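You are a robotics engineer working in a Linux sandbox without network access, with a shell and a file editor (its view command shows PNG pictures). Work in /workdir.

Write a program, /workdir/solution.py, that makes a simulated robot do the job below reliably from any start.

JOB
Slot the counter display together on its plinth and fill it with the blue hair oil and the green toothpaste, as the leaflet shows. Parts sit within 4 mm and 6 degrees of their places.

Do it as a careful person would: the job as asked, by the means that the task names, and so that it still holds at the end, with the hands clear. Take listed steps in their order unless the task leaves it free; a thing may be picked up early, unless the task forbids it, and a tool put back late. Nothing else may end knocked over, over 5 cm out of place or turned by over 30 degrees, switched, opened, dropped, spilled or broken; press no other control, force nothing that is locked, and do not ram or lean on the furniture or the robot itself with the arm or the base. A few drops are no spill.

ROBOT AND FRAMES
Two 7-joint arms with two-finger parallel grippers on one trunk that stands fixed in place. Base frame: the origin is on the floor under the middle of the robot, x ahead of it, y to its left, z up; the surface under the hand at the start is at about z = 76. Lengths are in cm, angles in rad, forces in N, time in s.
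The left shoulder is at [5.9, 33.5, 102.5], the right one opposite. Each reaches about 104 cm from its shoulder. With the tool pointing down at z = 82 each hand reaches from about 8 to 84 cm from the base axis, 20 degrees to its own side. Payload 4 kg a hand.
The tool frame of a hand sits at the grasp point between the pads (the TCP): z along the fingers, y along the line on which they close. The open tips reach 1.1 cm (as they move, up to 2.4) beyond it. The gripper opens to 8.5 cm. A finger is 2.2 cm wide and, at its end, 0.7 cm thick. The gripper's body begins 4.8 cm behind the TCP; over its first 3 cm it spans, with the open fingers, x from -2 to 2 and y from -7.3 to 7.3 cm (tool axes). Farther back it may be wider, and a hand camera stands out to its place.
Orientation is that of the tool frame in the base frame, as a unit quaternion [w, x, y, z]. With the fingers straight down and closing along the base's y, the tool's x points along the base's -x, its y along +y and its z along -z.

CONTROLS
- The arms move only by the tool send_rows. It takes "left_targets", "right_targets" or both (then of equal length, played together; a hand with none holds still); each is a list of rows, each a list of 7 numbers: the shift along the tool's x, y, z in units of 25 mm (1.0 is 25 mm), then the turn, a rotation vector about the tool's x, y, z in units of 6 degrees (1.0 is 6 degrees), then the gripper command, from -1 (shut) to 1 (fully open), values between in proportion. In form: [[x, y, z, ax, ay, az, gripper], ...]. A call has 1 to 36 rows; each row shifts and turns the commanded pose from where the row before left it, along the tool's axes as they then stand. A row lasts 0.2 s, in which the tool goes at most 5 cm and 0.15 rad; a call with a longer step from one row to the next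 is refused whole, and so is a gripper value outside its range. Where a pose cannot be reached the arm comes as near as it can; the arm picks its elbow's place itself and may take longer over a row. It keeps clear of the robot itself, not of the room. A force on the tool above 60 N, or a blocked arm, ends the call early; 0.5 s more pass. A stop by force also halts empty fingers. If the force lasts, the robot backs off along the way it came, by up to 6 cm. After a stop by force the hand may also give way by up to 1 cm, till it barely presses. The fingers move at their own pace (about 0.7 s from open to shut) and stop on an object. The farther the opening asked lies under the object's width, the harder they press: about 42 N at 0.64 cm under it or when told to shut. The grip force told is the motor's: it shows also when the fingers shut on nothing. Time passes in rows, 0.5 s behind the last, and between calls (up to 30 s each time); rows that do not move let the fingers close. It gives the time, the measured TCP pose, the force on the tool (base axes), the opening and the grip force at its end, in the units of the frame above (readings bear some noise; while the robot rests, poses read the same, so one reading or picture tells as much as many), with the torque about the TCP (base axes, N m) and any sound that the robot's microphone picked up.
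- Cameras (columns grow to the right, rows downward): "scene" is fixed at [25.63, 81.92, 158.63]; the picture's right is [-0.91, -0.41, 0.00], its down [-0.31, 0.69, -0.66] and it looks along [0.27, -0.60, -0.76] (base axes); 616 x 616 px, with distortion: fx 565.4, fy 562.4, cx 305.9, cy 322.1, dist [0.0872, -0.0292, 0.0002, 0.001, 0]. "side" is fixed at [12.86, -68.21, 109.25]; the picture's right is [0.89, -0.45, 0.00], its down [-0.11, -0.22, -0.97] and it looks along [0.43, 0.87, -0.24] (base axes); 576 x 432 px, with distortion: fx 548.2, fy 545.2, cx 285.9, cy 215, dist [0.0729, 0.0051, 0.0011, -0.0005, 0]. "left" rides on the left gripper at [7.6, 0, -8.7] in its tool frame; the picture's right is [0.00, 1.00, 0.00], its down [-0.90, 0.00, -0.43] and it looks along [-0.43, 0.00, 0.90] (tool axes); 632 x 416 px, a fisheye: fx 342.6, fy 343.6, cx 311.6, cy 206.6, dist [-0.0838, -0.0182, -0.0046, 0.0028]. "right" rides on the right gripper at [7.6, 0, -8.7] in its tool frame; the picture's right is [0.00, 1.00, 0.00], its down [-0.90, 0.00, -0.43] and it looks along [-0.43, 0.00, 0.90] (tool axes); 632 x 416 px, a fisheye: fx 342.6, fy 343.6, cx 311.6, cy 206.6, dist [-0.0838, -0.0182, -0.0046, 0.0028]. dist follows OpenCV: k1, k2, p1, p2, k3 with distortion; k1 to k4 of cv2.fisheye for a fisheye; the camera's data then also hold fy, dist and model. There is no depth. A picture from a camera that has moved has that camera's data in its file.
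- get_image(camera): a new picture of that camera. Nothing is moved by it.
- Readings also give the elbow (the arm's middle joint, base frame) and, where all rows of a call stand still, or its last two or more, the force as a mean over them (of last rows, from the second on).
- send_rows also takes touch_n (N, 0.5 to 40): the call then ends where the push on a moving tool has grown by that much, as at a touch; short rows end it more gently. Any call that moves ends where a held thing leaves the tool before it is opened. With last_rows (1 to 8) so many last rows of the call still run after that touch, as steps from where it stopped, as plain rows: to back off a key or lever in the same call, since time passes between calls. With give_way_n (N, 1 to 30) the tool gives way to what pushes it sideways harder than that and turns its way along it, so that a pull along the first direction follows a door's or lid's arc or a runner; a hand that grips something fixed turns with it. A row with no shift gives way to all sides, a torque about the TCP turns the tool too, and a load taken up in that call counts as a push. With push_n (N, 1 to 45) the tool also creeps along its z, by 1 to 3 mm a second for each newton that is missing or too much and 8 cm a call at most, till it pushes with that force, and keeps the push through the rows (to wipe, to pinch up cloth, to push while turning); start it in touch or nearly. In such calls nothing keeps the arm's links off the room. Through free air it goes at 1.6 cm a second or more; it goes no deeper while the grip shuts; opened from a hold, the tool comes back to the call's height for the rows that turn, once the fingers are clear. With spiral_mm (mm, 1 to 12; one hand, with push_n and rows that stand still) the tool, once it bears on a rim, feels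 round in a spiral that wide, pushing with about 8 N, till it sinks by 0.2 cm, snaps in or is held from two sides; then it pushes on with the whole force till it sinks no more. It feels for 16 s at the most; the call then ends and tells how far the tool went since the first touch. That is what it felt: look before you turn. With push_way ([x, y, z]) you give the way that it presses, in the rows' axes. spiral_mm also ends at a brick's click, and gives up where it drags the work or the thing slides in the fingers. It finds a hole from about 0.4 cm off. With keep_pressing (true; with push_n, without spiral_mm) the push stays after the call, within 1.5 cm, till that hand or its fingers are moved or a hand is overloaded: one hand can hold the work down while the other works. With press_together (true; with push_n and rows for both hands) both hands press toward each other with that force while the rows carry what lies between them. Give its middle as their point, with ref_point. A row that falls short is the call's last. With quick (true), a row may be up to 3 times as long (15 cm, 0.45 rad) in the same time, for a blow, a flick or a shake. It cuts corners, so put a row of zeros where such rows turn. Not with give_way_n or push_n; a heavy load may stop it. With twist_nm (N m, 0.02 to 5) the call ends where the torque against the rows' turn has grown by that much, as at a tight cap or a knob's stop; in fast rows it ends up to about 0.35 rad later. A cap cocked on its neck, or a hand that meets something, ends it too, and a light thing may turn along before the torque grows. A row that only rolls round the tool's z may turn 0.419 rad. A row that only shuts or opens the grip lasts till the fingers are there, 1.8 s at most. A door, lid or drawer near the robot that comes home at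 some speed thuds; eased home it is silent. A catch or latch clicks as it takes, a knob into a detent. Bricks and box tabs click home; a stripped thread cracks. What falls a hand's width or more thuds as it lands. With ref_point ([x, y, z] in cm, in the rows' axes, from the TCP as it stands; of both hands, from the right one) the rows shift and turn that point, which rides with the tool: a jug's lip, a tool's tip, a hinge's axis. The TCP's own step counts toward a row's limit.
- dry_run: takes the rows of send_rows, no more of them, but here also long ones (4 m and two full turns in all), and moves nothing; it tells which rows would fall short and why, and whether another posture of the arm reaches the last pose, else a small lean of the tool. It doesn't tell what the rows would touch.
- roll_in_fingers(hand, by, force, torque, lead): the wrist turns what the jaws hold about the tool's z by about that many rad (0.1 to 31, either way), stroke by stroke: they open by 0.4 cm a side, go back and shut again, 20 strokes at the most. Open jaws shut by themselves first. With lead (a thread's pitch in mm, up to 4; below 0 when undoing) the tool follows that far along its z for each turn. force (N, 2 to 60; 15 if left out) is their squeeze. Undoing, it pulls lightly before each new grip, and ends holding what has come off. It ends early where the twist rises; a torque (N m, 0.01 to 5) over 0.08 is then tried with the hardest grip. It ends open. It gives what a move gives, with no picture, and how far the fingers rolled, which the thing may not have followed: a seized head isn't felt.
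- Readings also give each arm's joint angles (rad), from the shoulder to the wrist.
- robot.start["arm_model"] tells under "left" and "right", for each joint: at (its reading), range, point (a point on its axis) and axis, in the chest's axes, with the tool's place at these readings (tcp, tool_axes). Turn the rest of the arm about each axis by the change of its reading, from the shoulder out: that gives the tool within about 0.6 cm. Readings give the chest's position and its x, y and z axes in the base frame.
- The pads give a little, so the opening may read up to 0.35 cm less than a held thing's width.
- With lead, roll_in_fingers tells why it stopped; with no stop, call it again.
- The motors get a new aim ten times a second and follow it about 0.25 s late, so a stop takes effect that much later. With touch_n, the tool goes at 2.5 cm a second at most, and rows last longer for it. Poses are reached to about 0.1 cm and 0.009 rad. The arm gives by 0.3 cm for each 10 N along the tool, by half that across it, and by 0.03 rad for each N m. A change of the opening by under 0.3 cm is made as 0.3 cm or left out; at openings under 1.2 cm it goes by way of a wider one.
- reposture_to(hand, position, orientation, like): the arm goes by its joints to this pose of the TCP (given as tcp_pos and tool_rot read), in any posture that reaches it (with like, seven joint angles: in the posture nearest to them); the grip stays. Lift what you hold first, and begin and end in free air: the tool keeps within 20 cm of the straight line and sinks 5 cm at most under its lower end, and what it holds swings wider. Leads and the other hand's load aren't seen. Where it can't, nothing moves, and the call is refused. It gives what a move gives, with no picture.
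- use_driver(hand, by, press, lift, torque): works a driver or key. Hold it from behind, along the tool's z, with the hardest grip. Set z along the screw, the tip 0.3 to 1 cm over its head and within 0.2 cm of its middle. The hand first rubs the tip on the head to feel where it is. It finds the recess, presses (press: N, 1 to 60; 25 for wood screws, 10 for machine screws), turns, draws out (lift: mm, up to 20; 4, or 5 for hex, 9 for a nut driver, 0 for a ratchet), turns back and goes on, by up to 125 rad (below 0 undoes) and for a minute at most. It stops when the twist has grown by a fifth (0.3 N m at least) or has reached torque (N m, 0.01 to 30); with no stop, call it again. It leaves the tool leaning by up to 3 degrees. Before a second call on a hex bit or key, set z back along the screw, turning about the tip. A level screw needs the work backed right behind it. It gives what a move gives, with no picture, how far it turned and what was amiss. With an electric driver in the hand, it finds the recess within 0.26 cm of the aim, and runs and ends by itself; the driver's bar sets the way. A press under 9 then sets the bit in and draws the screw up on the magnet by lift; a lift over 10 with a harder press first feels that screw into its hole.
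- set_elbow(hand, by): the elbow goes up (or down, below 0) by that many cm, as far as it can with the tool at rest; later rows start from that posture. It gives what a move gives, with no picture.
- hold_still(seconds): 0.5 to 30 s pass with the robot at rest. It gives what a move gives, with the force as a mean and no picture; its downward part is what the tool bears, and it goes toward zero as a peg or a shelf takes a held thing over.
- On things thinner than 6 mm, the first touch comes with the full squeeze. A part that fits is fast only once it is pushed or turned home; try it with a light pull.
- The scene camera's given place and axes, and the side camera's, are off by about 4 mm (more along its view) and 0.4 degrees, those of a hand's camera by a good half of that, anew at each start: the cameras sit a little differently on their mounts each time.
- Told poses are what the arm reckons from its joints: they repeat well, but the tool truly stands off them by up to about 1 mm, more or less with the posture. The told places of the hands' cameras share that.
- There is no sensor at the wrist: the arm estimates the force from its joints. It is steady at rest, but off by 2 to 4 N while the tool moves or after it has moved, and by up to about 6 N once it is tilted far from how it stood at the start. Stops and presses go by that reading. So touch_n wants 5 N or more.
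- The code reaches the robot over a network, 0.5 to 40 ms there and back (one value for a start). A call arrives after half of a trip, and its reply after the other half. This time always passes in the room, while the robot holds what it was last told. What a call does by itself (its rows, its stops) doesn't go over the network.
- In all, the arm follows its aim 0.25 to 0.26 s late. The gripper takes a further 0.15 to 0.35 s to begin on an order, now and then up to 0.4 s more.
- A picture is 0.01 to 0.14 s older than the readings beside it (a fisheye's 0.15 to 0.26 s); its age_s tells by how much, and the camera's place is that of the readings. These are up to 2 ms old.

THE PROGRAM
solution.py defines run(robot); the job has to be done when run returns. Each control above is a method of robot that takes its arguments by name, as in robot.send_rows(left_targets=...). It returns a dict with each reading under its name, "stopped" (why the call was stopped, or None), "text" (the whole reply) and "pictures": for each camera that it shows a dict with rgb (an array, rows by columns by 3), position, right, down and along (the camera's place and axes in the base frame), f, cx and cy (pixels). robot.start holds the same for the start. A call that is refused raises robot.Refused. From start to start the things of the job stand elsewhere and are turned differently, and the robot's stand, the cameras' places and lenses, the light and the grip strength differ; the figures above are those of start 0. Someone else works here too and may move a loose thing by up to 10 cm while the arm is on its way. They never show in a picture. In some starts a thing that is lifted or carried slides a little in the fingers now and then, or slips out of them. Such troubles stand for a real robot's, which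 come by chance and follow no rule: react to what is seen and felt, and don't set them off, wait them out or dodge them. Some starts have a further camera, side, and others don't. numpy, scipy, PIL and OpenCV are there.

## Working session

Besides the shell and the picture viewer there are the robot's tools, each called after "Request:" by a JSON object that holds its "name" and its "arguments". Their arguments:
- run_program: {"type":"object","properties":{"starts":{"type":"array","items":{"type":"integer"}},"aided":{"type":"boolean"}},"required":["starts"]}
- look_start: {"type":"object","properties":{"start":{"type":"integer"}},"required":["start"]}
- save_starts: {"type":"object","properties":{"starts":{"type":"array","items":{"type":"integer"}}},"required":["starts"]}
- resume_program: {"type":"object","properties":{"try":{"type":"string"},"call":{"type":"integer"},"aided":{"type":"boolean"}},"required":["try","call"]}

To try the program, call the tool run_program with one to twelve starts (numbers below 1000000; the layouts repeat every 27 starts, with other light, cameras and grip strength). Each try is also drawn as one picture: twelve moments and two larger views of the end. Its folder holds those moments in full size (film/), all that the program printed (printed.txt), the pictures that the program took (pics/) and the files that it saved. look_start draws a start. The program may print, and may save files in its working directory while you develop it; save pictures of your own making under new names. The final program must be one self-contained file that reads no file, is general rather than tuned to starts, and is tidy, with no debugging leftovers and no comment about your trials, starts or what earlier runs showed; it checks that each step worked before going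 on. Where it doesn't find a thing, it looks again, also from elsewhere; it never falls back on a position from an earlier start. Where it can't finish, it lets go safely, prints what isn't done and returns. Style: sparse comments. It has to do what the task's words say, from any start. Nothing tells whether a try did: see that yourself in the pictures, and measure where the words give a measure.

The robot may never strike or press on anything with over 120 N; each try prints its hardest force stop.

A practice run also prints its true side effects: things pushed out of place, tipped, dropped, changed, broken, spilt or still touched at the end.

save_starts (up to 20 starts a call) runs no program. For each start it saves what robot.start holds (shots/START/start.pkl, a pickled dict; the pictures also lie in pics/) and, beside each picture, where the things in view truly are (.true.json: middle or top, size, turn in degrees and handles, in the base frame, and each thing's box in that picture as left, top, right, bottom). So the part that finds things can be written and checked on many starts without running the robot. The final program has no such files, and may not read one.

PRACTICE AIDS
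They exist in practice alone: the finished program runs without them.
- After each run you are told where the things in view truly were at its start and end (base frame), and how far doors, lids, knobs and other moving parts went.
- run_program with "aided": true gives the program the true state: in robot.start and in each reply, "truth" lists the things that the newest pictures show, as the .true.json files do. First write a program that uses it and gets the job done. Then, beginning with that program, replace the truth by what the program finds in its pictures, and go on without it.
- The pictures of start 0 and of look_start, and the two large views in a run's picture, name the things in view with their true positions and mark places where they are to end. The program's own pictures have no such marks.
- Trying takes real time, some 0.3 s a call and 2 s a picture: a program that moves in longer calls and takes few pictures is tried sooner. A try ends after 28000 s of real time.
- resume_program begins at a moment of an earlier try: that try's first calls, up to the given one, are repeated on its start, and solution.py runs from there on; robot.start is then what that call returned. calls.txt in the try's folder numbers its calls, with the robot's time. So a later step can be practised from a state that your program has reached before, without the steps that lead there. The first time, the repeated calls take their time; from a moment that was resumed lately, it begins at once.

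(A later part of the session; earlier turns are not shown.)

```bash
cd /workdir && cat build.sh && wc -l src/*.py dev/*.py && cat src/a_geom.py src/b_shapes.py src/c_hand.py
```

```text
#!/bin/bash
# ./build.sh            final build (note lines stripped)
# ./build.sh dev [DROPS] [SEED]  e.g. ./build.sh dev "dict(side=.5,yellow=1,red=1,toothpaste=.4,hair=.4,header=1)"
cd /workdir
if [ "$1" = dev ]; then cat src/*.py dev/hook.py > solution.py; echo "_DROP=${2:-dict()}; _SEED=${3:-0}" >> solution.py
else cat src/*.py | grep -vE '^ *note\(' > solution.py; fi
python3 -c "import solution" && wc -l solution.py
   140 src/a_geom.py
   128 src/b_shapes.py
    43 src/c_hand.py
   384 src/d_vision.py
   119 src/e_arms.py
   203 src/f_table.py
   150 src/g_plan.py
   474 src/h_job.py
    41 dev/cal0.py
    63 dev/camlib.py
    26 dev/common.py
     6 dev/ed.py
    90 dev/hook.py
    37 dev/mv.py
    46 dev/replay.py
     5 dev/smoke.py
  1955 total
"""Builds the counter display and fills it, in the leaflet's order. Lengths are in cm, angles in rad."""
import copy
import itertools
from collections import namedtuple
from functools import cached_property, lru_cache

import cv2
import numpy as np
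from scipy import ndimage
from scipy.spatial.transform import Rotation

TABLE = 76.0
HANDS = ("left", "right")
X, Y, Z = np.eye(3)
DEG = np.pi / 180


class Trouble(Exception):
    """A step went wrong; the thing, if given, may not be where it was last seen."""

    def __init__(self, words, thing=None):
        super().__init__(words)
        self.thing = thing


# ---------------------------------------------------------------- poses

def rot(vector):
    return cv2.Rodrigues(np.asarray(vector, float))[0]


def rotvec(matrix):
    return Rotation.from_matrix(matrix[:3, :3]).as_rotvec()


def pose(position=(0, 0, 0), rotation=np.eye(3)):
    T = np.eye(4)
    T[:3, :3], T[:3, 3] = rotation, position
    return T


def inv(T):
    return np.linalg.inv(T)


def apply(T, points):
    return np.asarray(points, float) @ T[:3, :3].T + T[:3, 3]


def shifted(T, by):
    return pose(T[:3, 3] + by, T[:3, :3])


def nudge(six):
    return pose(six[:3], rot(six[3:]))


def offset(A, B):
    D = inv(A) @ B
    return np.r_[D[:3, 3], rotvec(D)]


def apart(A, B):
    d = offset(A, B)
    return np.linalg.norm(d[:3]), np.linalg.norm(d[3:])


def unit(v):
    return v / (np.linalg.norm(v, axis=-1, keepdims=True) + 1e-12)


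def wrap(angle):
    return (angle + np.pi) % (2 * np.pi) - np.pi


def heading(v):
    return np.arctan2(v[1], v[0])


class Boxes:
    """Oriented boxes, for lines of sight and for clearances."""

    def __init__(self, items):
        items = list(items)
        self.R = np.array([T[:3, :3] for T, _ in items], np.float32).reshape(-1, 3, 3)
        self.centre = np.array([T[:3, 3] for T, _ in items], np.float32).reshape(-1, 3)
        self.half = np.array([h for _, h in items], np.float32).reshape(-1, 3)

    def hit(self, eye, points, grow=0.0):
        """The share of the way from the eye to each point at which the first box is met, or 1."""
        if not len(self.half) or not len(points):
            return np.ones(len(points), np.float32)
        origin = ((eye - self.centre)[:, None] @ self.R).astype(np.float32)
        step = 1 / ((points - eye).astype(np.float32) @ self.R + 1e-9)
        middle, spread = -origin * step, (self.half[:, None] + grow) * np.abs(step)
        lo, hi = middle - spread, middle + spread
        enter = np.maximum(np.maximum(lo[..., 0], lo[..., 1]), lo[..., 2])
        leave = np.minimum(np.minimum(hi[..., 0], hi[..., 1]), hi[..., 2])
        return np.where((enter < leave) & (enter < 1) & (enter > 0), enter, 1).min(0)

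    def hide(self, eye, points, grow=0.0):
        return self.hit(eye, points, grow) < 1

    def gap(self, points, limit=6.0):
        lo, hi = points.min(0), points.max(0)
        span = (np.abs(self.R) @ self.half[..., None])[..., 0] + limit
        near = ((self.centre + span > lo) & (self.centre - span < hi)).all(1)
        if not near.any():
            return limit
        q = np.abs((points.astype(np.float32) - self.centre[near, None]) @ self.R[near]) - self.half[near, None]
        inside = np.minimum(np.maximum(np.maximum(q[..., 0], q[..., 1]), q[..., 2]), 0)
        out = np.maximum(q, 0)
        return min(limit, float((np.sqrt(np.einsum("bpk,bpk->bp", out, out)) + inside).min()))


def box(x0, x1, y0, y1, z0, z1):
    lo, hi = np.array([x0, y0, z0], float), np.array([x1, y1, z1], float)
    return pose((lo + hi) / 2), np.abs(hi - lo) / 2


def beam(a, b, half_x, half_y):
    a, b = np.asarray(a, float), np.asarray(b, float)
    z = unit(b - a)
    y = unit(np.cross(z, X if abs(z[0]) < 0.9 else Y))
    return pose((a + b) / 2, np.c_[np.cross(y, z), y, z]), np.array([half_x, half_y, np.linalg.norm(b - a) / 2])


def moved(T, boxes):
    return [(T @ B, half) for B, half in boxes]


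def lattice(boxes, step, inset=0.0, shell=False):
    out = []
    for T, half in boxes:
        half = np.maximum(half - inset, 0)
        axes = [np.linspace(-h, h, int(np.ceil(2 * h / step)) + 1) for h in half]
        grid = np.stack(np.meshgrid(*axes), -1).reshape(-1, 3)
        out.append(apply(T, grid[(np.abs(grid) > half - 1e-6).any(1)] if shell else grid))
    return np.vstack(out)


# ---------------------------------------------------------------- the parts; each has its origin in the middle of its foot

SPAN = 10.8                       # grooves, shelf slots and header notches, from the middle
PITCH = 3.8
PLINTH_TOP, GROOVE_FLOOR = 2.2, 0.6
RED_TAB, YELLOW_TAB, FORK = (-3.4, 4.7), (1.7, 6.7), (5.1, 14.0)    # y and z of the seats on a side panel
NOTCH = 1.5


def prism(loops, axis, lo, hi):
    """Edges of an extruded outline (anticlockwise) with holes (clockwise): ends, face normals, sharpness."""
    w, u, v = np.roll(np.eye(3), -axis, 0)
    edges = []
    for loop in loops:
        corners = np.array([a * u + b * v for a, b in loop])
        ends = np.roll(corners, -1, 0)
        normals = unit(np.cross(ends - corners, w))
        for a, b, n, before in zip(corners, ends, normals, np.roll(normals, 1, 0)):
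            edges += [(a + lo * w, b + lo * w, n, -w, True), (a + hi * w, b + hi * w, n, w, True),
                      (a + lo * w, a + hi * w, n, before, n @ before < 0.6)]
    return edges


def oblong(x, y, length, width, radius=0.0):
    loop = []
    for k, (sx, sy) in enumerate(((1, 1), (-1, 1), (-1, -1), (1, -1))):
        for a in (k + np.linspace(0, 1, 3 if radius else 1)) * np.pi / 2:
            loop.append((x + sx * (length / 2 - radius) + radius * np.cos(a),
                         y + sy * (width / 2 - radius) + radius * np.sin(a)))
    return loop


def loft(sections, sides=24):
    """Edges of a smooth body through sections of (height, half length, half width, squareness)."""
    a = (np.arange(sides) + 0.5) * 2 * np.pi / sides
    c, s = np.cos(a), np.sin(a)
    rings = [np.c_[rx * np.sign(c) * np.abs(c) ** (2 / e), ry * np.sign(s) * np.abs(s) ** (2 / e), np.full(sides, z)]
             for z, rx, ry, e in sections]
    normals = [unit(np.cross(np.roll(low, -1, 0) - low, high - low)) for low, high in zip(rings, rings[1:])]
    edges = [(low[i], high[i], n[i], n[i - 1], False) for low, high, n in zip(rings, rings[1:], normals) for i in range(sides)]
    for ring, below, above in zip(rings, [[-Z] * sides] + normals, normals + [[Z] * sides]):
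        edges += [(ring[i - 1], ring[i], below[i - 1], above[i - 1], below[i - 1] @ above[i - 1] < 0.2) for i in range(sides)]
    return edges


class Shape:
    def __init__(self, colour, edges, boxes, patches=None, step=0.3):
        rows = []
        for a, b, n1, n2, sharp in edges:
            count = max(1, int(round(np.linalg.norm(b - a) / step)))
            rows += [np.r_[a + (b - a) * (i + 0.5) / count, (b - a) / count, n1, n2, sharp] for i in range(count)]
        rows = np.array(rows)
        self.points, self.along, self.n1, self.n2 = (rows[:, i:i + 3] for i in (0, 3, 6, 9))
        self.sharp = rows[:, 12] > 0
        self.colour, self.boxes, self.solid = colour, boxes, Boxes(boxes)
        self.paint = {name: np.random.default_rng(0).permutation(lattice(patch, 0.7, inset=0.3))
                      for name, patch in (patches or {colour: boxes}).items()}
        self.hull = lattice(boxes, 1.0, shell=True)
        self.lo, self.hi = self.hull.min(0), self.hull.max(0)
        self.middle = (self.lo + self.hi) / 2


class Bulk:
    """Something that only hides and obstructs."""
    colour = None

    def __init__(self, *boxes):
        self.boxes = list(boxes)


def plinth_shape():
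    edges = prism([oblong(0, 0, 25, 15)], 2, 0, PLINTH_TOP)
    for x in (-SPAN, SPAN):
        edges += prism([oblong(x, 0, 0.9, 12.4)[::-1]], 2, GROOVE_FLOOR, PLINTH_TOP)[1::3]
    return Shape("wood", edges, [box(-12.5, 12.5, -7.5, 7.5, 0, PLINTH_TOP)],
                 [box(-10, 10, -7.3, 7.3, PLINTH_TOP, PLINTH_TOP)], step=0.4)


def panel_shape():
    def tab(y, z):
        return [(y + 0.9, z), (y + 0.9, z + 0.9), (y + 0.65, z + 1.3), (y - 0.65, z + 1.3), (y - 0.9, z + 0.9), (y - 0.9, z)]

    low, high = RED_TAB[1], YELLOW_TAB[1]
    outline = [(-6, 0), (6, 0), (6, 16.5), (5.55, 16.5), (5.4, 16.2), (5.4, FORK[1]), (4.8, FORK[1]), (4.8, 16.2), (4.65, 16.5),
               (4.2, 16.5), (4.2, high), *tab(*YELLOW_TAB), (-0.8, high), (-0.8, low), *tab(*RED_TAB), (-6, low)]
    blocks = [(-6, 6, 0, low), (-0.8, 6, low, high), (4.2, 6, high, FORK[1]), (4.2, 4.6, FORK[1], 16.5), (5.6, 6, FORK[1], 16.5)]
    blocks += [(y - 0.75, y + 0.75, z, z + 1.2) for y, z in (RED_TAB, YELLOW_TAB)]
    return Shape("navy", prism([outline], 0, -0.3, 0.3), [box(-0.3, 0.3, *b) for b in blocks])


def shelf_shape(colour, length, width, radius):
    holes = [(-SPAN, 0.95, 2.12, 0)] + [(i * PITCH, length, width, radius) for i in range(-2, 3)] + [(SPAN, 0.95, 2.12, 0)]
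    loops = [oblong(0, 0, 24, 4.4)] + [oblong(x, 0, *size)[::-1] for x, *size in holes]
    cuts = [-12] + [x + s * l / 2 for x, l, _, _ in holes for s in (-1, 1)] + [12]
    boxes = [box(-12, 12, s * width / 2, s * 2.2, 0, 0.5) for s in (-1, 1)]
    boxes += [box(a, b, -width / 2 - 0.1, width / 2 + 0.1, 0, 0.5) for a, b in zip(cuts[::2], cuts[1::2])]
    return Shape(colour, prism(loops, 2, 0, 0.5), boxes)


def header_shape():
    def notch(x):
        return [(x - 0.6, 0), (x - 0.4, 0.6), (x - 0.4, NOTCH), (x + 0.4, NOTCH), (x + 0.4, 0.6), (x + 0.6, 0)]

    outline = [(-12.5, 0), *notch(-SPAN), *notch(SPAN), (12.5, 0), (12.5, 7.5), (-12.5, 7.5)]
    blocks = [(-12.5, 12.5, NOTCH, 7.5), (-10.1, 10.1, 0, NOTCH), (-12.5, -11.5, 0, NOTCH), (11.5, 12.5, 0, NOTCH)]
    return Shape("navy", prism([[(z, x) for x, z in outline[::-1]]], 1, -0.2, 0.2),
                 [box(a, b, -0.2, 0.2, c, d) for a, b, c, d in blocks])


def bottle_shape():
    body = loft([(0, 1.08, 0.7, 3), (0.5, 1.33, 0.93, 3.5), (6.4, 1.33, 0.93, 3.5), (7.3, 1.18, 0.86, 3), (8.5, 0.66, 0.62, 2)])
    edges = [edge for edge in body if edge[0][2] < 8 and (edge[1][2] > 1 or abs(edge[3][1]) < 0.75)]
    edges += loft([(8.55, 0.75, 0.75, 2), (10.5, 0.75, 0.75, 2)])
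    label = [(x, 0.92 * (1 - abs(x / 1.33) ** 4) ** 0.25, z) for z, s in ((1.05, 1), (5.75, -1)) for x in np.linspace(-s, s, 5)]
    for s in (-1, 1):
        corners = np.array(label) * [1, s, 1]
        edges += [(a, b, s * Y, s * Y, True) for a, b in zip(corners, np.roll(corners, 1, 0))]
    boxes = [box(-1.3, 1.3, -0.4, 0.4, 0.6, 6.4), box(-0.9, 0.9, -0.82, 0.82, 0.5, 6.6), box(-0.48, 0.48, -0.48, 0.48, 0, 10.5)]
    patches = {"blue": [box(-0.9, 0.9, -0.7, 0.7, 5.4, 7.8)], "black": [box(-0.5, 0.5, -0.5, 0.5, 8.6, 10.5)]}
    return Shape("blue", edges, boxes, patches, step=0.2)


PLINTH, PANEL, HEADER = plinth_shape(), panel_shape(), header_shape()
YELLOW, RED = shelf_shape("yellow", 2.45, 2.22, 0), shelf_shape("red", 3.05, 2.25, 0.5)
CARTON = Shape("green", prism([oblong(0, 0, 2.1, 1.9)], 2, 0, 11), [box(-1.05, 1.05, -0.95, 0.95, 0, 11)], step=0.2)
BOTTLE = bottle_shape()


# ---------------------------------------------------------------- the robot's own shape

WRIST = 31.0                      # from the TCP back to the wrist
LENS = np.array([7.6, 0, -8.7])
DOWN = np.diag([-1.0, 1, -1])


def tip(width):
    return np.sqrt(5.7 ** 2 - (width / 2 - 0.5) ** 2) - 3.26


def finger_boxes(width):
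    y, z = width / 2, tip(width)
    boxes = []
    for s in (-1, 1):
        boxes += [box(-1.1, 1.1, s * y, s * (y + 0.7), z - 3.75, z),
                  box(-0.8, 0.8, s * (y + 0.7), s * (y + 1.3), z - 4.3, z - 0.6),
                  box(-1.4, 1.4, s * (y + 0.2), s * (y + 3.1), z - 5.7, z - 4.2),
                  beam((0, s * (y + 0.9), z - 5.2), (0, s * 1.3, -8.4), 1.9, 0.6),
                  beam((0, s * (y + 2.6), z - 5.3), (0, s * 6.3, z - 10), 1.2, 0.6)]
    return boxes + [box(-1.6, 1.6, -3, 3, -6.5, -5), box(-2, 2, -5, 5, -10, -6.5)]


BODY_BOXES = [box(-3.7, 3.7, -3.7, 3.7, -15, -9.5), box(-4, 4, -4, 4, -WRIST - 3, -15), box(0, 8, -4.7, 4.7, -19, -14.5),
              box(6.3, 10, -1.5, 1.5, -12.3, -8.1), box(3, 8, -0.8, 0.8, -14, -10.7), box(-5.6, -3.3, -1.6, 1.6, -12, -8.3)]


def tool_pose(readings, hand):
    w, *xyz = readings[hand + "_tool_rot"]
    return pose(readings[hand + "_tcp_pos"], Rotation.from_quat([*xyz, w]).as_matrix())


def shoulder(hand):
    return np.array([5.9, 33.5 if hand == "left" else -33.5, 102.5])


def arm_boxes(readings, hand):
    T, elbow = tool_pose(readings, hand), np.array(readings[hand + "_elbow"])
    links = [beam(shoulder(hand) - 30 * Z, shoulder(hand), 6, 6), beam(shoulder(hand), elbow, 6.5, 6.5),
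             beam(elbow, apply(T, -WRIST * Z), 6, 6), (pose(elbow), np.full(3, 6.5))]
    return moved(T, finger_boxes(readings[hand + "_width"]) + BODY_BOXES) + links
```

```bash
cd /workdir && cat src/d_vision.py src/e_arms.py
```

```text
# ---------------------------------------------------------------- pictures

# hue and its tolerance in degrees, saturation from and to, greatest brightness against the table cloth
COLOURS = {"red": (2, 11, 0.15, 0.4, 2), "wood": (26, 11, 0.12, 0.3, 2), "yellow": (47, 9, 0.2, 0.45, 2),
           "green": (102, 25, 0.14, 0.3, 2), "teal": (178, 14, 0.25, 0.5, 2), "blue": (204, 10, 0.22, 0.45, 2),
           "navy": (228, 15, 0.12, 0.36, 0.85)}


def ramp(value, lo, hi):
    return np.clip((value - lo) / (hi - lo), 0, 1)


def sample(image, uv):
    uv = uv.astype(np.float32)
    return cv2.remap(image, uv[..., 0], uv[..., 1], cv2.INTER_LINEAR, borderMode=cv2.BORDER_REPLICATE)


class Unknown:
    """A pose to be estimated, and its spread about where it is expected, along and about its own axes."""

    def __init__(self, T, spread):
        self.T, self.expected, self.spread = T.copy(), T.copy(), np.maximum(spread, 1e-5)


class View:
    """A picture. The camera truly stands at its told place, moved by its mount's error and by the arm's."""

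    def __init__(self, name, picture, mount, readings):
        self.name, self.data, self.mount = name, picture, mount
        u, _, v = np.linalg.svd(np.c_[picture["right"], picture["down"], picture["along"]])
        self.told = pose(picture["position"], u @ v)
        self.sag = Unknown(np.eye(4), np.repeat([0.05, 0.0015], 3))
        self.focal = np.array([picture["f"], picture.get("fy", picture["f"])])
        self.centre = np.array([picture["cx"], picture["cy"]])
        self.size = np.array(picture["rgb"].shape[1::-1])
        boxes = []
        for hand in HANDS:
            own = moved(tool_pose(readings, hand), finger_boxes(readings[hand + "_width"]))
            boxes += own if hand == name else arm_boxes(readings, hand)
        self.robot = Boxes(boxes)
        self.image = cv2.GaussianBlur(np.asarray(picture["rgb"], np.float32), (0, 0), 0.6)
        self.slopes = [cv2.Scharr(self.image, -1, dx, 1 - dx) / 32 for dx in (1, 0)]
        self.hsv = cv2.cvtColor(cv2.GaussianBlur(self.image, (0, 0), 0.5) / self.white(), cv2.COLOR_RGB2HSV)
        self.maps = {}

    @property
    def T(self):
        return self.told @ self.mount.T @ self.sag.T

    def white(self):
        uv, seen = self.project(lattice([box(35, 75, -30, 60, TABLE, TABLE)], 1.0))
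        cloth = self.at(self.image, uv[seen]) if seen.sum() > 100 else self.image[::8, ::8].reshape(-1, 3)
        return np.maximum(np.median(cloth[cloth.min(1) >= np.percentile(cloth.min(1), 75)], 0), 30)

    def at(self, image, uv):
        uv = np.clip(np.round(uv), 0, self.size - 1).astype(int)
        return image[uv[..., 1], uv[..., 0]]

    def colour(self, name):
        if name == "black":
            return ramp(self.hsv[..., 2], 0.5, 0.25) * ramp(self.hsv[..., 1] * self.hsv[..., 2], 0.15, 0.07)
        if name not in self.maps:
            hue, tolerance, pale, full, bright = COLOURS[name]
            off = np.abs((self.hsv[..., 0] - hue + 180) % 360 - 180)
            self.maps[name] = (ramp(off, 1.4 * tolerance, 0.7 * tolerance) * ramp(self.hsv[..., 1], pale, full)
                               * ramp(self.hsv[..., 2], bright + 0.2, bright) * ramp(self.hsv[..., 2], 0.04, 0.12))
        return self.maps[name]

    def project(self, points):
        q = apply(inv(self.T), points)
        k = np.r_[self.data.get("dist", []), np.zeros(5)]
        r = np.hypot(q[..., 0], q[..., 1]) + 1e-9
        angle = np.arctan2(r, q[..., 2])
        if self.data.get("model") == "fisheye":
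            a2 = angle ** 2
            flat = q[..., :2] * (angle * (1 + a2 * (k[0] + a2 * (k[1] + a2 * (k[2] + a2 * k[3])))) / r)[..., None]
        else:
            x, y = (q[..., i] / np.maximum(q[..., 2], 1e-3) for i in (0, 1))
            r2 = x * x + y * y
            gain = 1 + r2 * (k[0] + r2 * (k[1] + r2 * k[4]))
            flat = np.stack([x * gain + 2 * k[2] * x * y + k[3] * (r2 + 2 * x * x),
                             y * gain + k[2] * (r2 + 2 * y * y) + 2 * k[3] * x * y], -1)
        uv = flat * self.focal + self.centre
        return uv, (angle < 0.98) & (uv > 3).all(-1) & (uv < self.size - 4).all(-1)

    def cast(self, things):
        """For each pixel, the distance to the robot or the first of the things, and that thing's number or -1."""
        pixels = np.stack(np.meshgrid(*(np.arange(1, n, 3.0) for n in self.size)), -1)
        lens = np.array([[self.focal[0], 0, self.centre[0]], [0, self.focal[1], self.centre[1]], [0, 0, 1]])
        model = cv2.fisheye if self.data.get("model") == "fisheye" else cv2
        flat = model.undistortPoints(pixels.reshape(-1, 1, 2), lens, np.array(self.data.get("dist", np.zeros(4)), float))[:, 0]
        far = apply(self.T, 300 * unit(np.c_[flat, np.ones(len(flat))]))
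        depths = 300 * np.array([self.robot.hit(self.T[:3, 3], far, 0.2)] + [Boxes(t.boxes()).hit(self.T[:3, 3], far) for t in things])
        return [cv2.resize(layer.reshape(pixels.shape[:2]).astype(np.float32), self.size.tolist(), interpolation=cv2.INTER_NEAREST)
                for layer in (depths.min(0), depths.argmin(0) - 1)]

    def close_to(self, point):
        return np.linalg.norm(point - self.T[:3, 3]) < 45 and self.project(point)[1]

    def sees(self, points, others=None):
        uv, seen = self.project(points)
        eye = self.T[:3, 3]
        seen[seen] = ~self.robot.hide(eye, points[seen], 0.15)
        if others is not None:
            seen[seen] = ~others.hide(eye, points[seen], 0.08)
        return uv, seen


class Outline:
    """The edges of a shape that a view should show, and what the picture holds across each of them."""

    def __init__(self, view, shape, T, others, reach):
        self.view = view
        eye = apply(inv(T), view.T[:3, 3])
        sight = unit(eye - shape.points)
        front1, front2 = ((sight * n).sum(1) > 0 for n in (shape.n1, shape.n2))
        i = np.flatnonzero((front1 != front2) | (shape.sharp & front1))
        i = i[~shape.solid.hide(eye, shape.points[i], -0.03)]
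        uv, seen = view.sees(apply(T, shape.points[i]), others)
        i, self.uv = i[seen], uv[seen]
        self.local, self.count = shape.points[i], len(i)
        if self.count < 8:
            return
        self.points = apply(T, self.local)
        jacobian = np.stack([view.project(self.points + 0.01 * a)[0] - self.uv for a in (X, Y, Z)], -1) / 0.01
        along = np.einsum("nij,nj->ni", jacobian, shape.along[i] @ T[:3, :3].T)
        outward = np.einsum("nij,nj->ni", jacobian, (shape.n1[i] + shape.n2[i]) @ T[:3, :3].T)
        normal = unit(along[:, ::-1] * [1, -1])
        self.normal = normal * np.where((normal * outward).sum(1) < 0, -1, 1)[:, None]
        self.gain = np.einsum("ni,nij->nj", self.normal, jacobian)
        beside = self.points + 2.5 * self.gain / (self.gain ** 2).sum(1, keepdims=True)
        self.rim = (front1 != front2)[i] & ~shape.solid.hide(eye, eye + 3 * (apply(inv(T), beside) - eye))
        self.weight = np.minimum(np.linalg.norm(along, axis=1) / 3, 1) * np.where(self.rim, 1, 0.5)
        self.steps = np.arange(-reach, reach + 0.1, 0.5)
        across = self.uv[:, None] + self.steps[:, None] * self.normal[:, None]
        slope = sum(sample(s, across) * self.normal[:, None, k, None] for k, s in enumerate(view.slopes))
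        tint = slope - slope.mean(-1, keepdims=True)
        self.contrast = np.sqrt((slope ** 2).mean(-1) + 3 * (tint ** 2).mean(-1))
        paint = sample(view.colour(shape.colour), across)
        falls = -ndimage.gaussian_filter1d(paint, 2.5, axis=1, order=1, mode="nearest") * 6
        self.merit = self.contrast / (self.contrast + 12) + 0.6 * falls * self.rim[:, None]

    def motion(self, T, points):
        """Pixels across each edge for each unit of shift and turn in the frame T."""
        gain = self.gain @ T[:3, :3]
        return np.c_[gain, np.cross(apply(inv(T), points), gain)]

    def match(self, width):
        c = self.contrast
        peak = (c[:, 1:-1] >= c[:, :-2]) & (c[:, 1:-1] > c[:, 2:]) & (c[:, 1:-1] > 2.5)
        worth = peak * np.maximum(self.merit[:, 1:-1], 0.01) * np.exp(-0.5 * (self.steps[1:-1] / width) ** 2)
        rows, k = np.arange(self.count), worth.argmax(1) + 1
        before, at, after = (c[rows, np.clip(k + d, 0, c.shape[1] - 1)] for d in (-2, 0, 2))
        self.miss = self.steps[k] + np.clip((after - before) / (2 * np.maximum(2 * at - before - after, 1e-3)), -0.5, 0.5)
        self.found = self.uv + self.miss[:, None] * self.normal
        self.trust = peak[rows, k - 1] * ramp(at, 2, 9)


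class Body(Unknown):
    """Things that are fitted to the pictures as one rigid whole."""

    def __init__(self, things, spread, frame=None):
        super().__init__(things[0].T if frame is None else frame, np.array(spread, float))
        self.members = [(thing, inv(self.T) @ thing.T) for thing in things]
        self.support, self.shown, self.error, self.backing = 0.0, 0.0, self.spread, np.zeros(6)

    def put(self, T):
        self.T = T
        for thing, place in self.members:
            thing.T = T @ place

    def outlines(self, views, scene, reach):
        out = []
        for thing, _ in self.members:
            if thing.shape.colour is None:
                continue
            others = Boxes(b for other in scene if other is not thing for b in other.boxes())
            lines = [Outline(view, thing.shape, thing.T, others, reach) for view in views]
            out += [(thing, line) for line in lines if line.count >= 8]
        return out

    def grope(self, views, scene, rng):
        """Finds the best overlap of edges within the spread, by sampling from coarse to fine."""
        mean, root = offset(self.expected, self.T) / self.spread, np.eye(6) * 1.3
        for _ in range(2):
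            start = mean
            lines = [line for _, line in self.outlines(views, scene, 24)]
            if not lines:
                return
            motion = np.vstack([line.motion(self.T, line.points) for line in lines]) * self.spread
            merit = np.vstack([line.merit * line.weight[:, None] for line in lines]).astype(np.float32)
            weight = np.concatenate([line.weight for line in lines])
            some = rng.permutation(len(motion))[:700]
            motion, merit = motion[some], merit[some] / weight[some].sum()
            last = merit.shape[1] - 1
            for _ in range(5):
                blur = np.clip(0.6 * np.sqrt(((motion @ root) ** 2).sum(1).mean()), 0.5, 4)
                table = ndimage.gaussian_filter1d(merit, blur, axis=1)
                table[:, [0, -1]] = 0
                tries = mean + rng.standard_normal((700, 6)) @ root.T
                cells = np.clip((2 * (tries - start) @ motion.T + last / 2 + 0.5).astype(np.int32), 0, last)
                score = table.ravel()[cells + np.arange(len(some)) * (last + 1)].sum(1) - 0.003 * (tries ** 2).sum(1)
                best = tries[np.argsort(-score)[:35]]
                mean = best[:12].mean(0)
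                root = np.linalg.cholesky((best - mean).T @ (best - mean) / len(best) + 1e-6 * np.eye(6))
            self.put(self.expected @ nudge(mean * self.spread))


def adjust(matches, unknowns, scale):
    """Robust least squares over bodies and cameras; gives the covariance."""
    slot = {id(u): slice(6 * k, 6 * k + 6) for k, u in enumerate(unknowns)}
    stiffness = np.concatenate([u.spread for u in unknowns]) ** -2.0
    for _ in range(3):
        H = np.diag(stiffness)
        g = -stiffness * np.concatenate([offset(u.expected, u.T) for u in unknowns])
        for body, thing, line in matches:
            points = apply(thing.T, line.local)
            miss = ((line.found - line.view.project(points)[0]) * line.normal).sum(1)
            weight = line.weight * line.trust / (1 + (miss / scale) ** 2) ** 2
            camera = -line.motion(line.view.T, points)
            terms = [(slot[id(u)], J) for u, J in ((body, line.motion(body.T, points)), (line.view.mount, camera),
                                                   (line.view.sag, camera)) if id(u) in slot]
            for a, Ja in terms:
                g[a] += Ja.T @ (weight * miss)
                for b, Jb in terms:
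                    H[a, b] += (Ja.T * weight) @ Jb
        step = np.linalg.solve(H, g)
        for u in unknowns:
            u.T = u.T @ nudge(step[slot[id(u)]])
            if isinstance(u, Body):
                u.put(u.T)
    return np.linalg.inv(H)


def settle(bodies, views, scene, cameras=(), widths=(2.0, 1.3, 1.0)):
    """Draws the bodies, and the given camera errors, to the nearest edges, and notes how well they then fit."""
    def matches(width):
        found = [(body, thing, line) for body in bodies for thing, line in body.outlines(views, scene, 6)]
        for _, _, line in found:
            line.match(width)
        return found

    for width in widths:
        error = np.sqrt(np.diag(adjust(matches(width), [*bodies, *cameras], width)))
    final = matches(1.0)
    for k, body in enumerate(bodies):
        lines = [line for owner, _, line in final if owner is body]
        body.error = error[6 * k:6 * k + 6]
        body.shown = sum((line.weight * line.rim).sum() for line in lines)
        hits = sum((line.weight * line.rim * line.trust * ramp(np.abs(line.miss), 1.5, 0.7)).sum() for line in lines)
        body.support = hits / (body.shown + 2)
        if lines:
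            stake = np.vstack([np.abs(line.motion(body.T, line.points)) * line.weight[:, None] for line in lines])
            hit = np.concatenate([line.trust * ramp(np.abs(line.miss), 1.5, 0.7) for line in lines])
            body.backing = hit @ stake / (stake.sum(0) + 1e-6)


class Thing:
    def __init__(self, name, shape, T=None):
        self.name, self.shape, self.T = name, shape, T

    def boxes(self):
        return [] if self.T is None else moved(self.T, self.shape.boxes)

    @property
    def middle(self):
        return apply(self.T, self.shape.middle)


class Scan:
    """Where above the table the colours lie, as several views agree on it. Known things are left out."""
    CELL, CORNER = 0.5, np.array([12, -60, TABLE])

    def __init__(self, views, known):
        self.views, self.known = views, [thing for thing in known if thing.T is not None]
        self.casts = [view.cast(self.known) for view in views]
        self.sights, self.paints, self.levels = {}, {}, {}
        self.grid = self.CORNER[:2] + self.CELL * np.dstack(np.mgrid[:176, :300])

    def sight(self, view, depth, z):
        points = np.dstack([self.grid, np.full(self.grid.shape[:2], z)])
        uv, seen = view.project(points)
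        return uv.astype(np.float32), seen & (np.linalg.norm(points - view.T[:3, 3], axis=-1) < view.at(depth, uv) + 0.3)

    def paint(self, view, owner, colour):
        taken = np.isin(owner, [k for k, thing in enumerate(self.known) if thing.shape.colour == colour])
        free = cv2.erode(np.float32(~taken), np.ones((9, 9)))
        filled = cv2.erode(cv2.dilate(view.colour(colour) * free, np.ones((7, 7))), np.ones((5, 5)))
        return np.dstack([filled * free, free])

    def level(self, colour, z):
        z = round(z * 2) / 2
        if z not in self.sights:
            self.sights[z] = [self.sight(view, depth, z) for view, (depth, _) in zip(self.views, self.casts)]
        if colour not in self.paints:
            self.paints[colour] = [self.paint(view, owner, colour) for view, (_, owner) in zip(self.views, self.casts)]
        if (colour, z) not in self.levels:
            looks = np.array([sample(paint, uv) * seen[..., None] for paint, (uv, seen) in zip(self.paints[colour], self.sights[z])])
            votes, voters = looks[..., 0], looks[..., 1]
            mean = np.expm1(np.log1p(4 * votes).sum(0) / (0.7 + voters.sum(0))) / 4
            self.levels[colour, z] = (mean * ramp(votes.sum(0), 0.5, 1.5)).astype(np.float32)
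        return self.levels[colour, z]

    def volume(self, colour):
        return np.dstack([self.level(colour, TABLE + self.CELL * k) for k in range(46)])

    def spot(self, colour, near):
        """The middle of the strongest patch of a colour, by preference close to a point."""
        volume = ndimage.gaussian_filter(self.volume(colour) ** 2, 1.5)
        volume *= (0.3 + ramp(np.linalg.norm(self.grid - near[:2], axis=-1), 45, 15))[..., None]
        return self.CORNER + self.CELL * np.array(np.unravel_index(volume.argmax(), volume.shape)) if volume.max() > 0.01 else None

    def tumble(self, shape, spot, rng):
        """Poses, turned any way, in which a shape covers its colours round a spot; best first."""
        volumes = {colour: self.volume(colour) for colour in shape.paint}

        def score(turns, middles, count):
            total = 0
            for colour, points in shape.paint.items():
                cells = (turns @ (points[:count] - shape.middle).T + (middles - self.CORNER)[..., None]) / self.CELL
                total += ndimage.map_coordinates(volumes[colour], cells.swapaxes(0, 1), order=1).mean(1)
            lowest = (turns[:, 2] @ (lattice(shape.boxes, 30) - shape.middle).T).min(1) + middles[:, 2]
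            return total / len(volumes) - 0.3 * np.maximum(TABLE - lowest, 0)

        volume = volumes[shape.colour]
        cells = np.argwhere(volume > 0.02)
        odds = volume[tuple(cells.T)] ** 3.0 * np.exp(-np.sum((self.CORNER + self.CELL * cells - spot) ** 2, axis=1) / 20)
        anchors = self.CORNER + self.CELL * rng.choice(cells, 40000, p=odds / odds.sum())
        turns = Rotation.from_quat(rng.standard_normal((40000, 4))).as_matrix()
        square = Rotation.create_group("O").as_matrix()[rng.integers(24, size=20000)]
        turns[::2] = Rotation.from_rotvec(rng.uniform(0, 2 * np.pi, (20000, 1)) * Z).as_matrix() @ square
        middles = anchors - (turns @ (rng.choice(shape.paint[shape.colour], 40000) - shape.middle)[..., None])[..., 0]
        scores = score(turns, middles, 40)
        for keep, step in ((300, 1.0), (150, 0.5), (100, 0.25), (100, 0.1)):
            best = np.argsort(-scores)[:keep]
            turns, middles = turns[best], middles[best]
            scores = score(turns, middles, 150)
            for _ in range(60):
                noise = rng.standard_normal((keep, 6)) * step * (rng.random((keep, 6)) < 0.5)
                tries = turns @ Rotation.from_rotvec(0.25 * noise[:, 3:]).as_matrix(), middles + (turns @ noise[:, :3, None])[..., 0]
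                new = score(*tries, 150)
                better = new > scores
                turns[better], middles[better], scores[better] = tries[0][better], tries[1][better], new[better]
        found = []
        for k in np.argsort(-scores):
            T = pose(middles[k] - turns[k] @ shape.middle, turns[k])
            marks = apply(T, shape.hull[::7])
            if all(np.linalg.norm(marks[:, None] - apply(other, shape.hull), axis=-1).min(1).max() > 1.2 for _, other in found):
                found.append((scores[k], T))
        return found

    def search(self, members, count, near=None, radius=None):
        """The likeliest poses on the table for a rigid group of (shape, place in the group), best first."""
        marks = [(shape.colour, point, 1 / len(members) / len(points)) for shape, place in members
                 for points in [apply(place, shape.paint[shape.colour][:200 // len(members)])] for point in points]
        rows, columns = self.grid.shape[:2]
        pad = int(max(np.hypot(*point[:2]) for _, point, _ in marks) / self.CELL) + 2
        padded = {key: np.pad(self.level(key[0], TABLE + key[1] / 2), pad)
                  for key in {(colour, round(point[2] * 2)) for colour, point, _ in marks}}
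        yaws = np.arange(0, 360, 4) * DEG
        scores = np.zeros((len(yaws), rows, columns), np.float32)
        for score, yaw in zip(scores, yaws):
            turn = rot(yaw * Z)
            for colour, point, share in marks:
                i, j = pad + np.round((turn @ point)[:2] / self.CELL).astype(int)
                score += np.float32(share) * padded[colour, round(point[2] * 2)][i:i + rows, j:j + columns]
        if near is not None:
            scores *= np.linalg.norm(self.grid - near[:2], axis=-1) < radius
        found = []
        for _ in range(count):
            k, i, j = np.unravel_index(scores.argmax(), scores.shape)
            found.append((float(scores[k, i, j]), pose([*self.grid[i, j], TABLE], rot(yaws[k] * Z))))
            scores[np.abs(wrap(yaws - yaws[k])) < 14 * DEG, max(i - 4, 0):i + 5, max(j - 4, 0):j + 5] = 0
        return found

    def blob(self, colour, heights):
        """The strongest patch of a colour at these heights, as points on the table."""
        level = cv2.GaussianBlur(np.mean([self.level(colour, TABLE + h) for h in heights], 0), (0, 0), 2)
        if level.max() < 0.1:
            return None
        labels, _ = ndimage.label(level > 0.72 * level.max())
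        return self.grid[labels == labels.flat[level.argmax()]]


# ---------------------------------------------------------------- moving

def aimed(yaw, tilt=0.0):
    """Tool axes that point down and by tilt toward yaw, with the camera behind."""
    return rot(yaw * Z) @ rot(-tilt * Y) @ DOWN


def lean_and_yaw(T):
    axis = np.cross(-Z, T[:3, 2])
    lean = unit(axis) * np.arctan2(np.linalg.norm(axis), -T[2, 2])
    return lean, heading(-rot(-lean) @ T[:3, 0])


def glide(A, B, turn=None, step=3.0, angle=0.12):
    """Poses from A to B, turning about the vertical by turn, or else the short way."""
    (lean_a, yaw_a), (lean_b, yaw_b) = lean_and_yaw(A), lean_and_yaw(B)
    turn = wrap(yaw_b - yaw_a) if turn is None else turn
    way = B[:3, 3] - A[:3, 3]
    count = max(1, int(np.ceil(max(np.linalg.norm(way) / step, np.hypot(turn, np.linalg.norm(lean_b - lean_a)) / angle))))
    return [pose(A[:3, 3] + s * way, rot(lean_a + s * (lean_b - lean_a)) @ aimed(yaw_a + s * turn))
            for s in np.arange(1, count + 1) / count]


def stretch(hand, T):
    return np.linalg.norm(apply(T, -WRIST * Z) - shoulder(hand))


def bearing(hand, T):
    return heading(apply(T, -WRIST * Z) - shoulder(hand))


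def wind(hand, T, about=165 * DEG):
    """How far the last joints are wound from having the camera face the shoulder; they allow about one turn."""
    side = 1 if hand == "left" else -1
    return about + wrap(side * (lean_and_yaw(T)[1] - bearing(hand, T)) - about)


def turn_between(hand, A, wound, B):
    side = 1 if hand == "left" else -1
    return side * (wind(hand, B) - wound) + wrap(bearing(hand, B) - bearing(hand, A))


BODY_POINTS = lattice(BODY_BOXES, 1.8, shell=True)


@lru_cache(maxsize=None)
def hand_points(width):
    boxes = finger_boxes(width)
    return np.vstack([lattice([boxes[0], boxes[5]], 0.45, shell=True), lattice(boxes, 1.0, shell=True), BODY_POINTS])


class Arms:
    def __init__(self, robot):
        self.robot, self.now = robot, robot.start
        self.aim = {hand: self.tool(hand) for hand in HANDS}
        self.jaw = {hand: self.width(hand) for hand in HANDS}
        self.resting = True

    def tool(self, hand):
        return tool_pose(self.now, hand)

    def width(self, hand):
        return self.now[hand + "_width"]

    def force(self, hand):
        return np.array(self.now[hand + "_force"])

    def holds(self, hand):
        return self.now[hand + "_grasp_force"] > 1.5 and self.width(hand) > 0.2

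    def wound(self, hand):
        q = self.now[hand + "_joint angles"]
        return wind(hand, self.aim[hand], np.pi - q[6] - q[4] * np.cos(q[5]))

    def rows(self, hand, poses):
        jaw = np.clip(self.jaw[hand] / 4.25 - 1, -1, 1)
        steps = [offset(A, B) for A, B in zip([self.aim[hand], *poses], poses)]
        return {hand + "_targets": [np.r_[d[:3] / 2.5, d[3:] / (6 * DEG), jaw].tolist() for d in steps]}

    def reaches(self, hand, poses):
        try:
            return "short" not in self.robot.dry_run(**self.rows(hand, poses[::-int(np.ceil(len(poses) / 30))][::-1]))["text"]
        except self.robot.Refused:
            return False

    def follow(self, hand, poses, **options):
        """Plays the poses, a row each; gives the reason if the robot stopped on the way."""
        for i in range(0, len(poses), 36):
            self.now = self.robot.send_rows(**self.rows(hand, poses[i:i + 36]), **options)
            self.resting = False
            aim, tool = poses[i:i + 36][-1], self.tool(hand)
            distance, angle = apart(aim, tool)
            astray = self.now["stopped"] or distance > 0.6 or angle > 0.04
            self.aim[hand] = tool if astray else aim if options else aim @ nudge(0.25 * offset(aim, tool))
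            if astray:
                return self.now["stopped"] or "fell short"
        return None

    def line(self, hand, T, step=2.0, **options):
        return self.follow(hand, glide(self.aim[hand], T, step=step), **options)

    def exactly(self, hand, T, points, within=0.06):
        """Goes to T, and corrects till the given points of the tool frame are read to be in place."""
        stopped = self.line(hand, T, 1.0)
        for _ in range(4):
            if stopped or np.abs(apply(self.tool(hand), points) - apply(T, points))[:, :2].max() < within:
                break
            stopped = self.follow(hand, [self.aim[hand] @ nudge(0.7 * offset(self.tool(hand), T))] * 2)
        return stopped

    def grip(self, hand, width):
        self.jaw[hand] = width
        self.follow(hand, [self.aim[hand]])

    def rest(self, seconds=0.6):
        if not self.resting:
            self.now, self.resting = self.robot.hold_still(seconds=seconds), True
```

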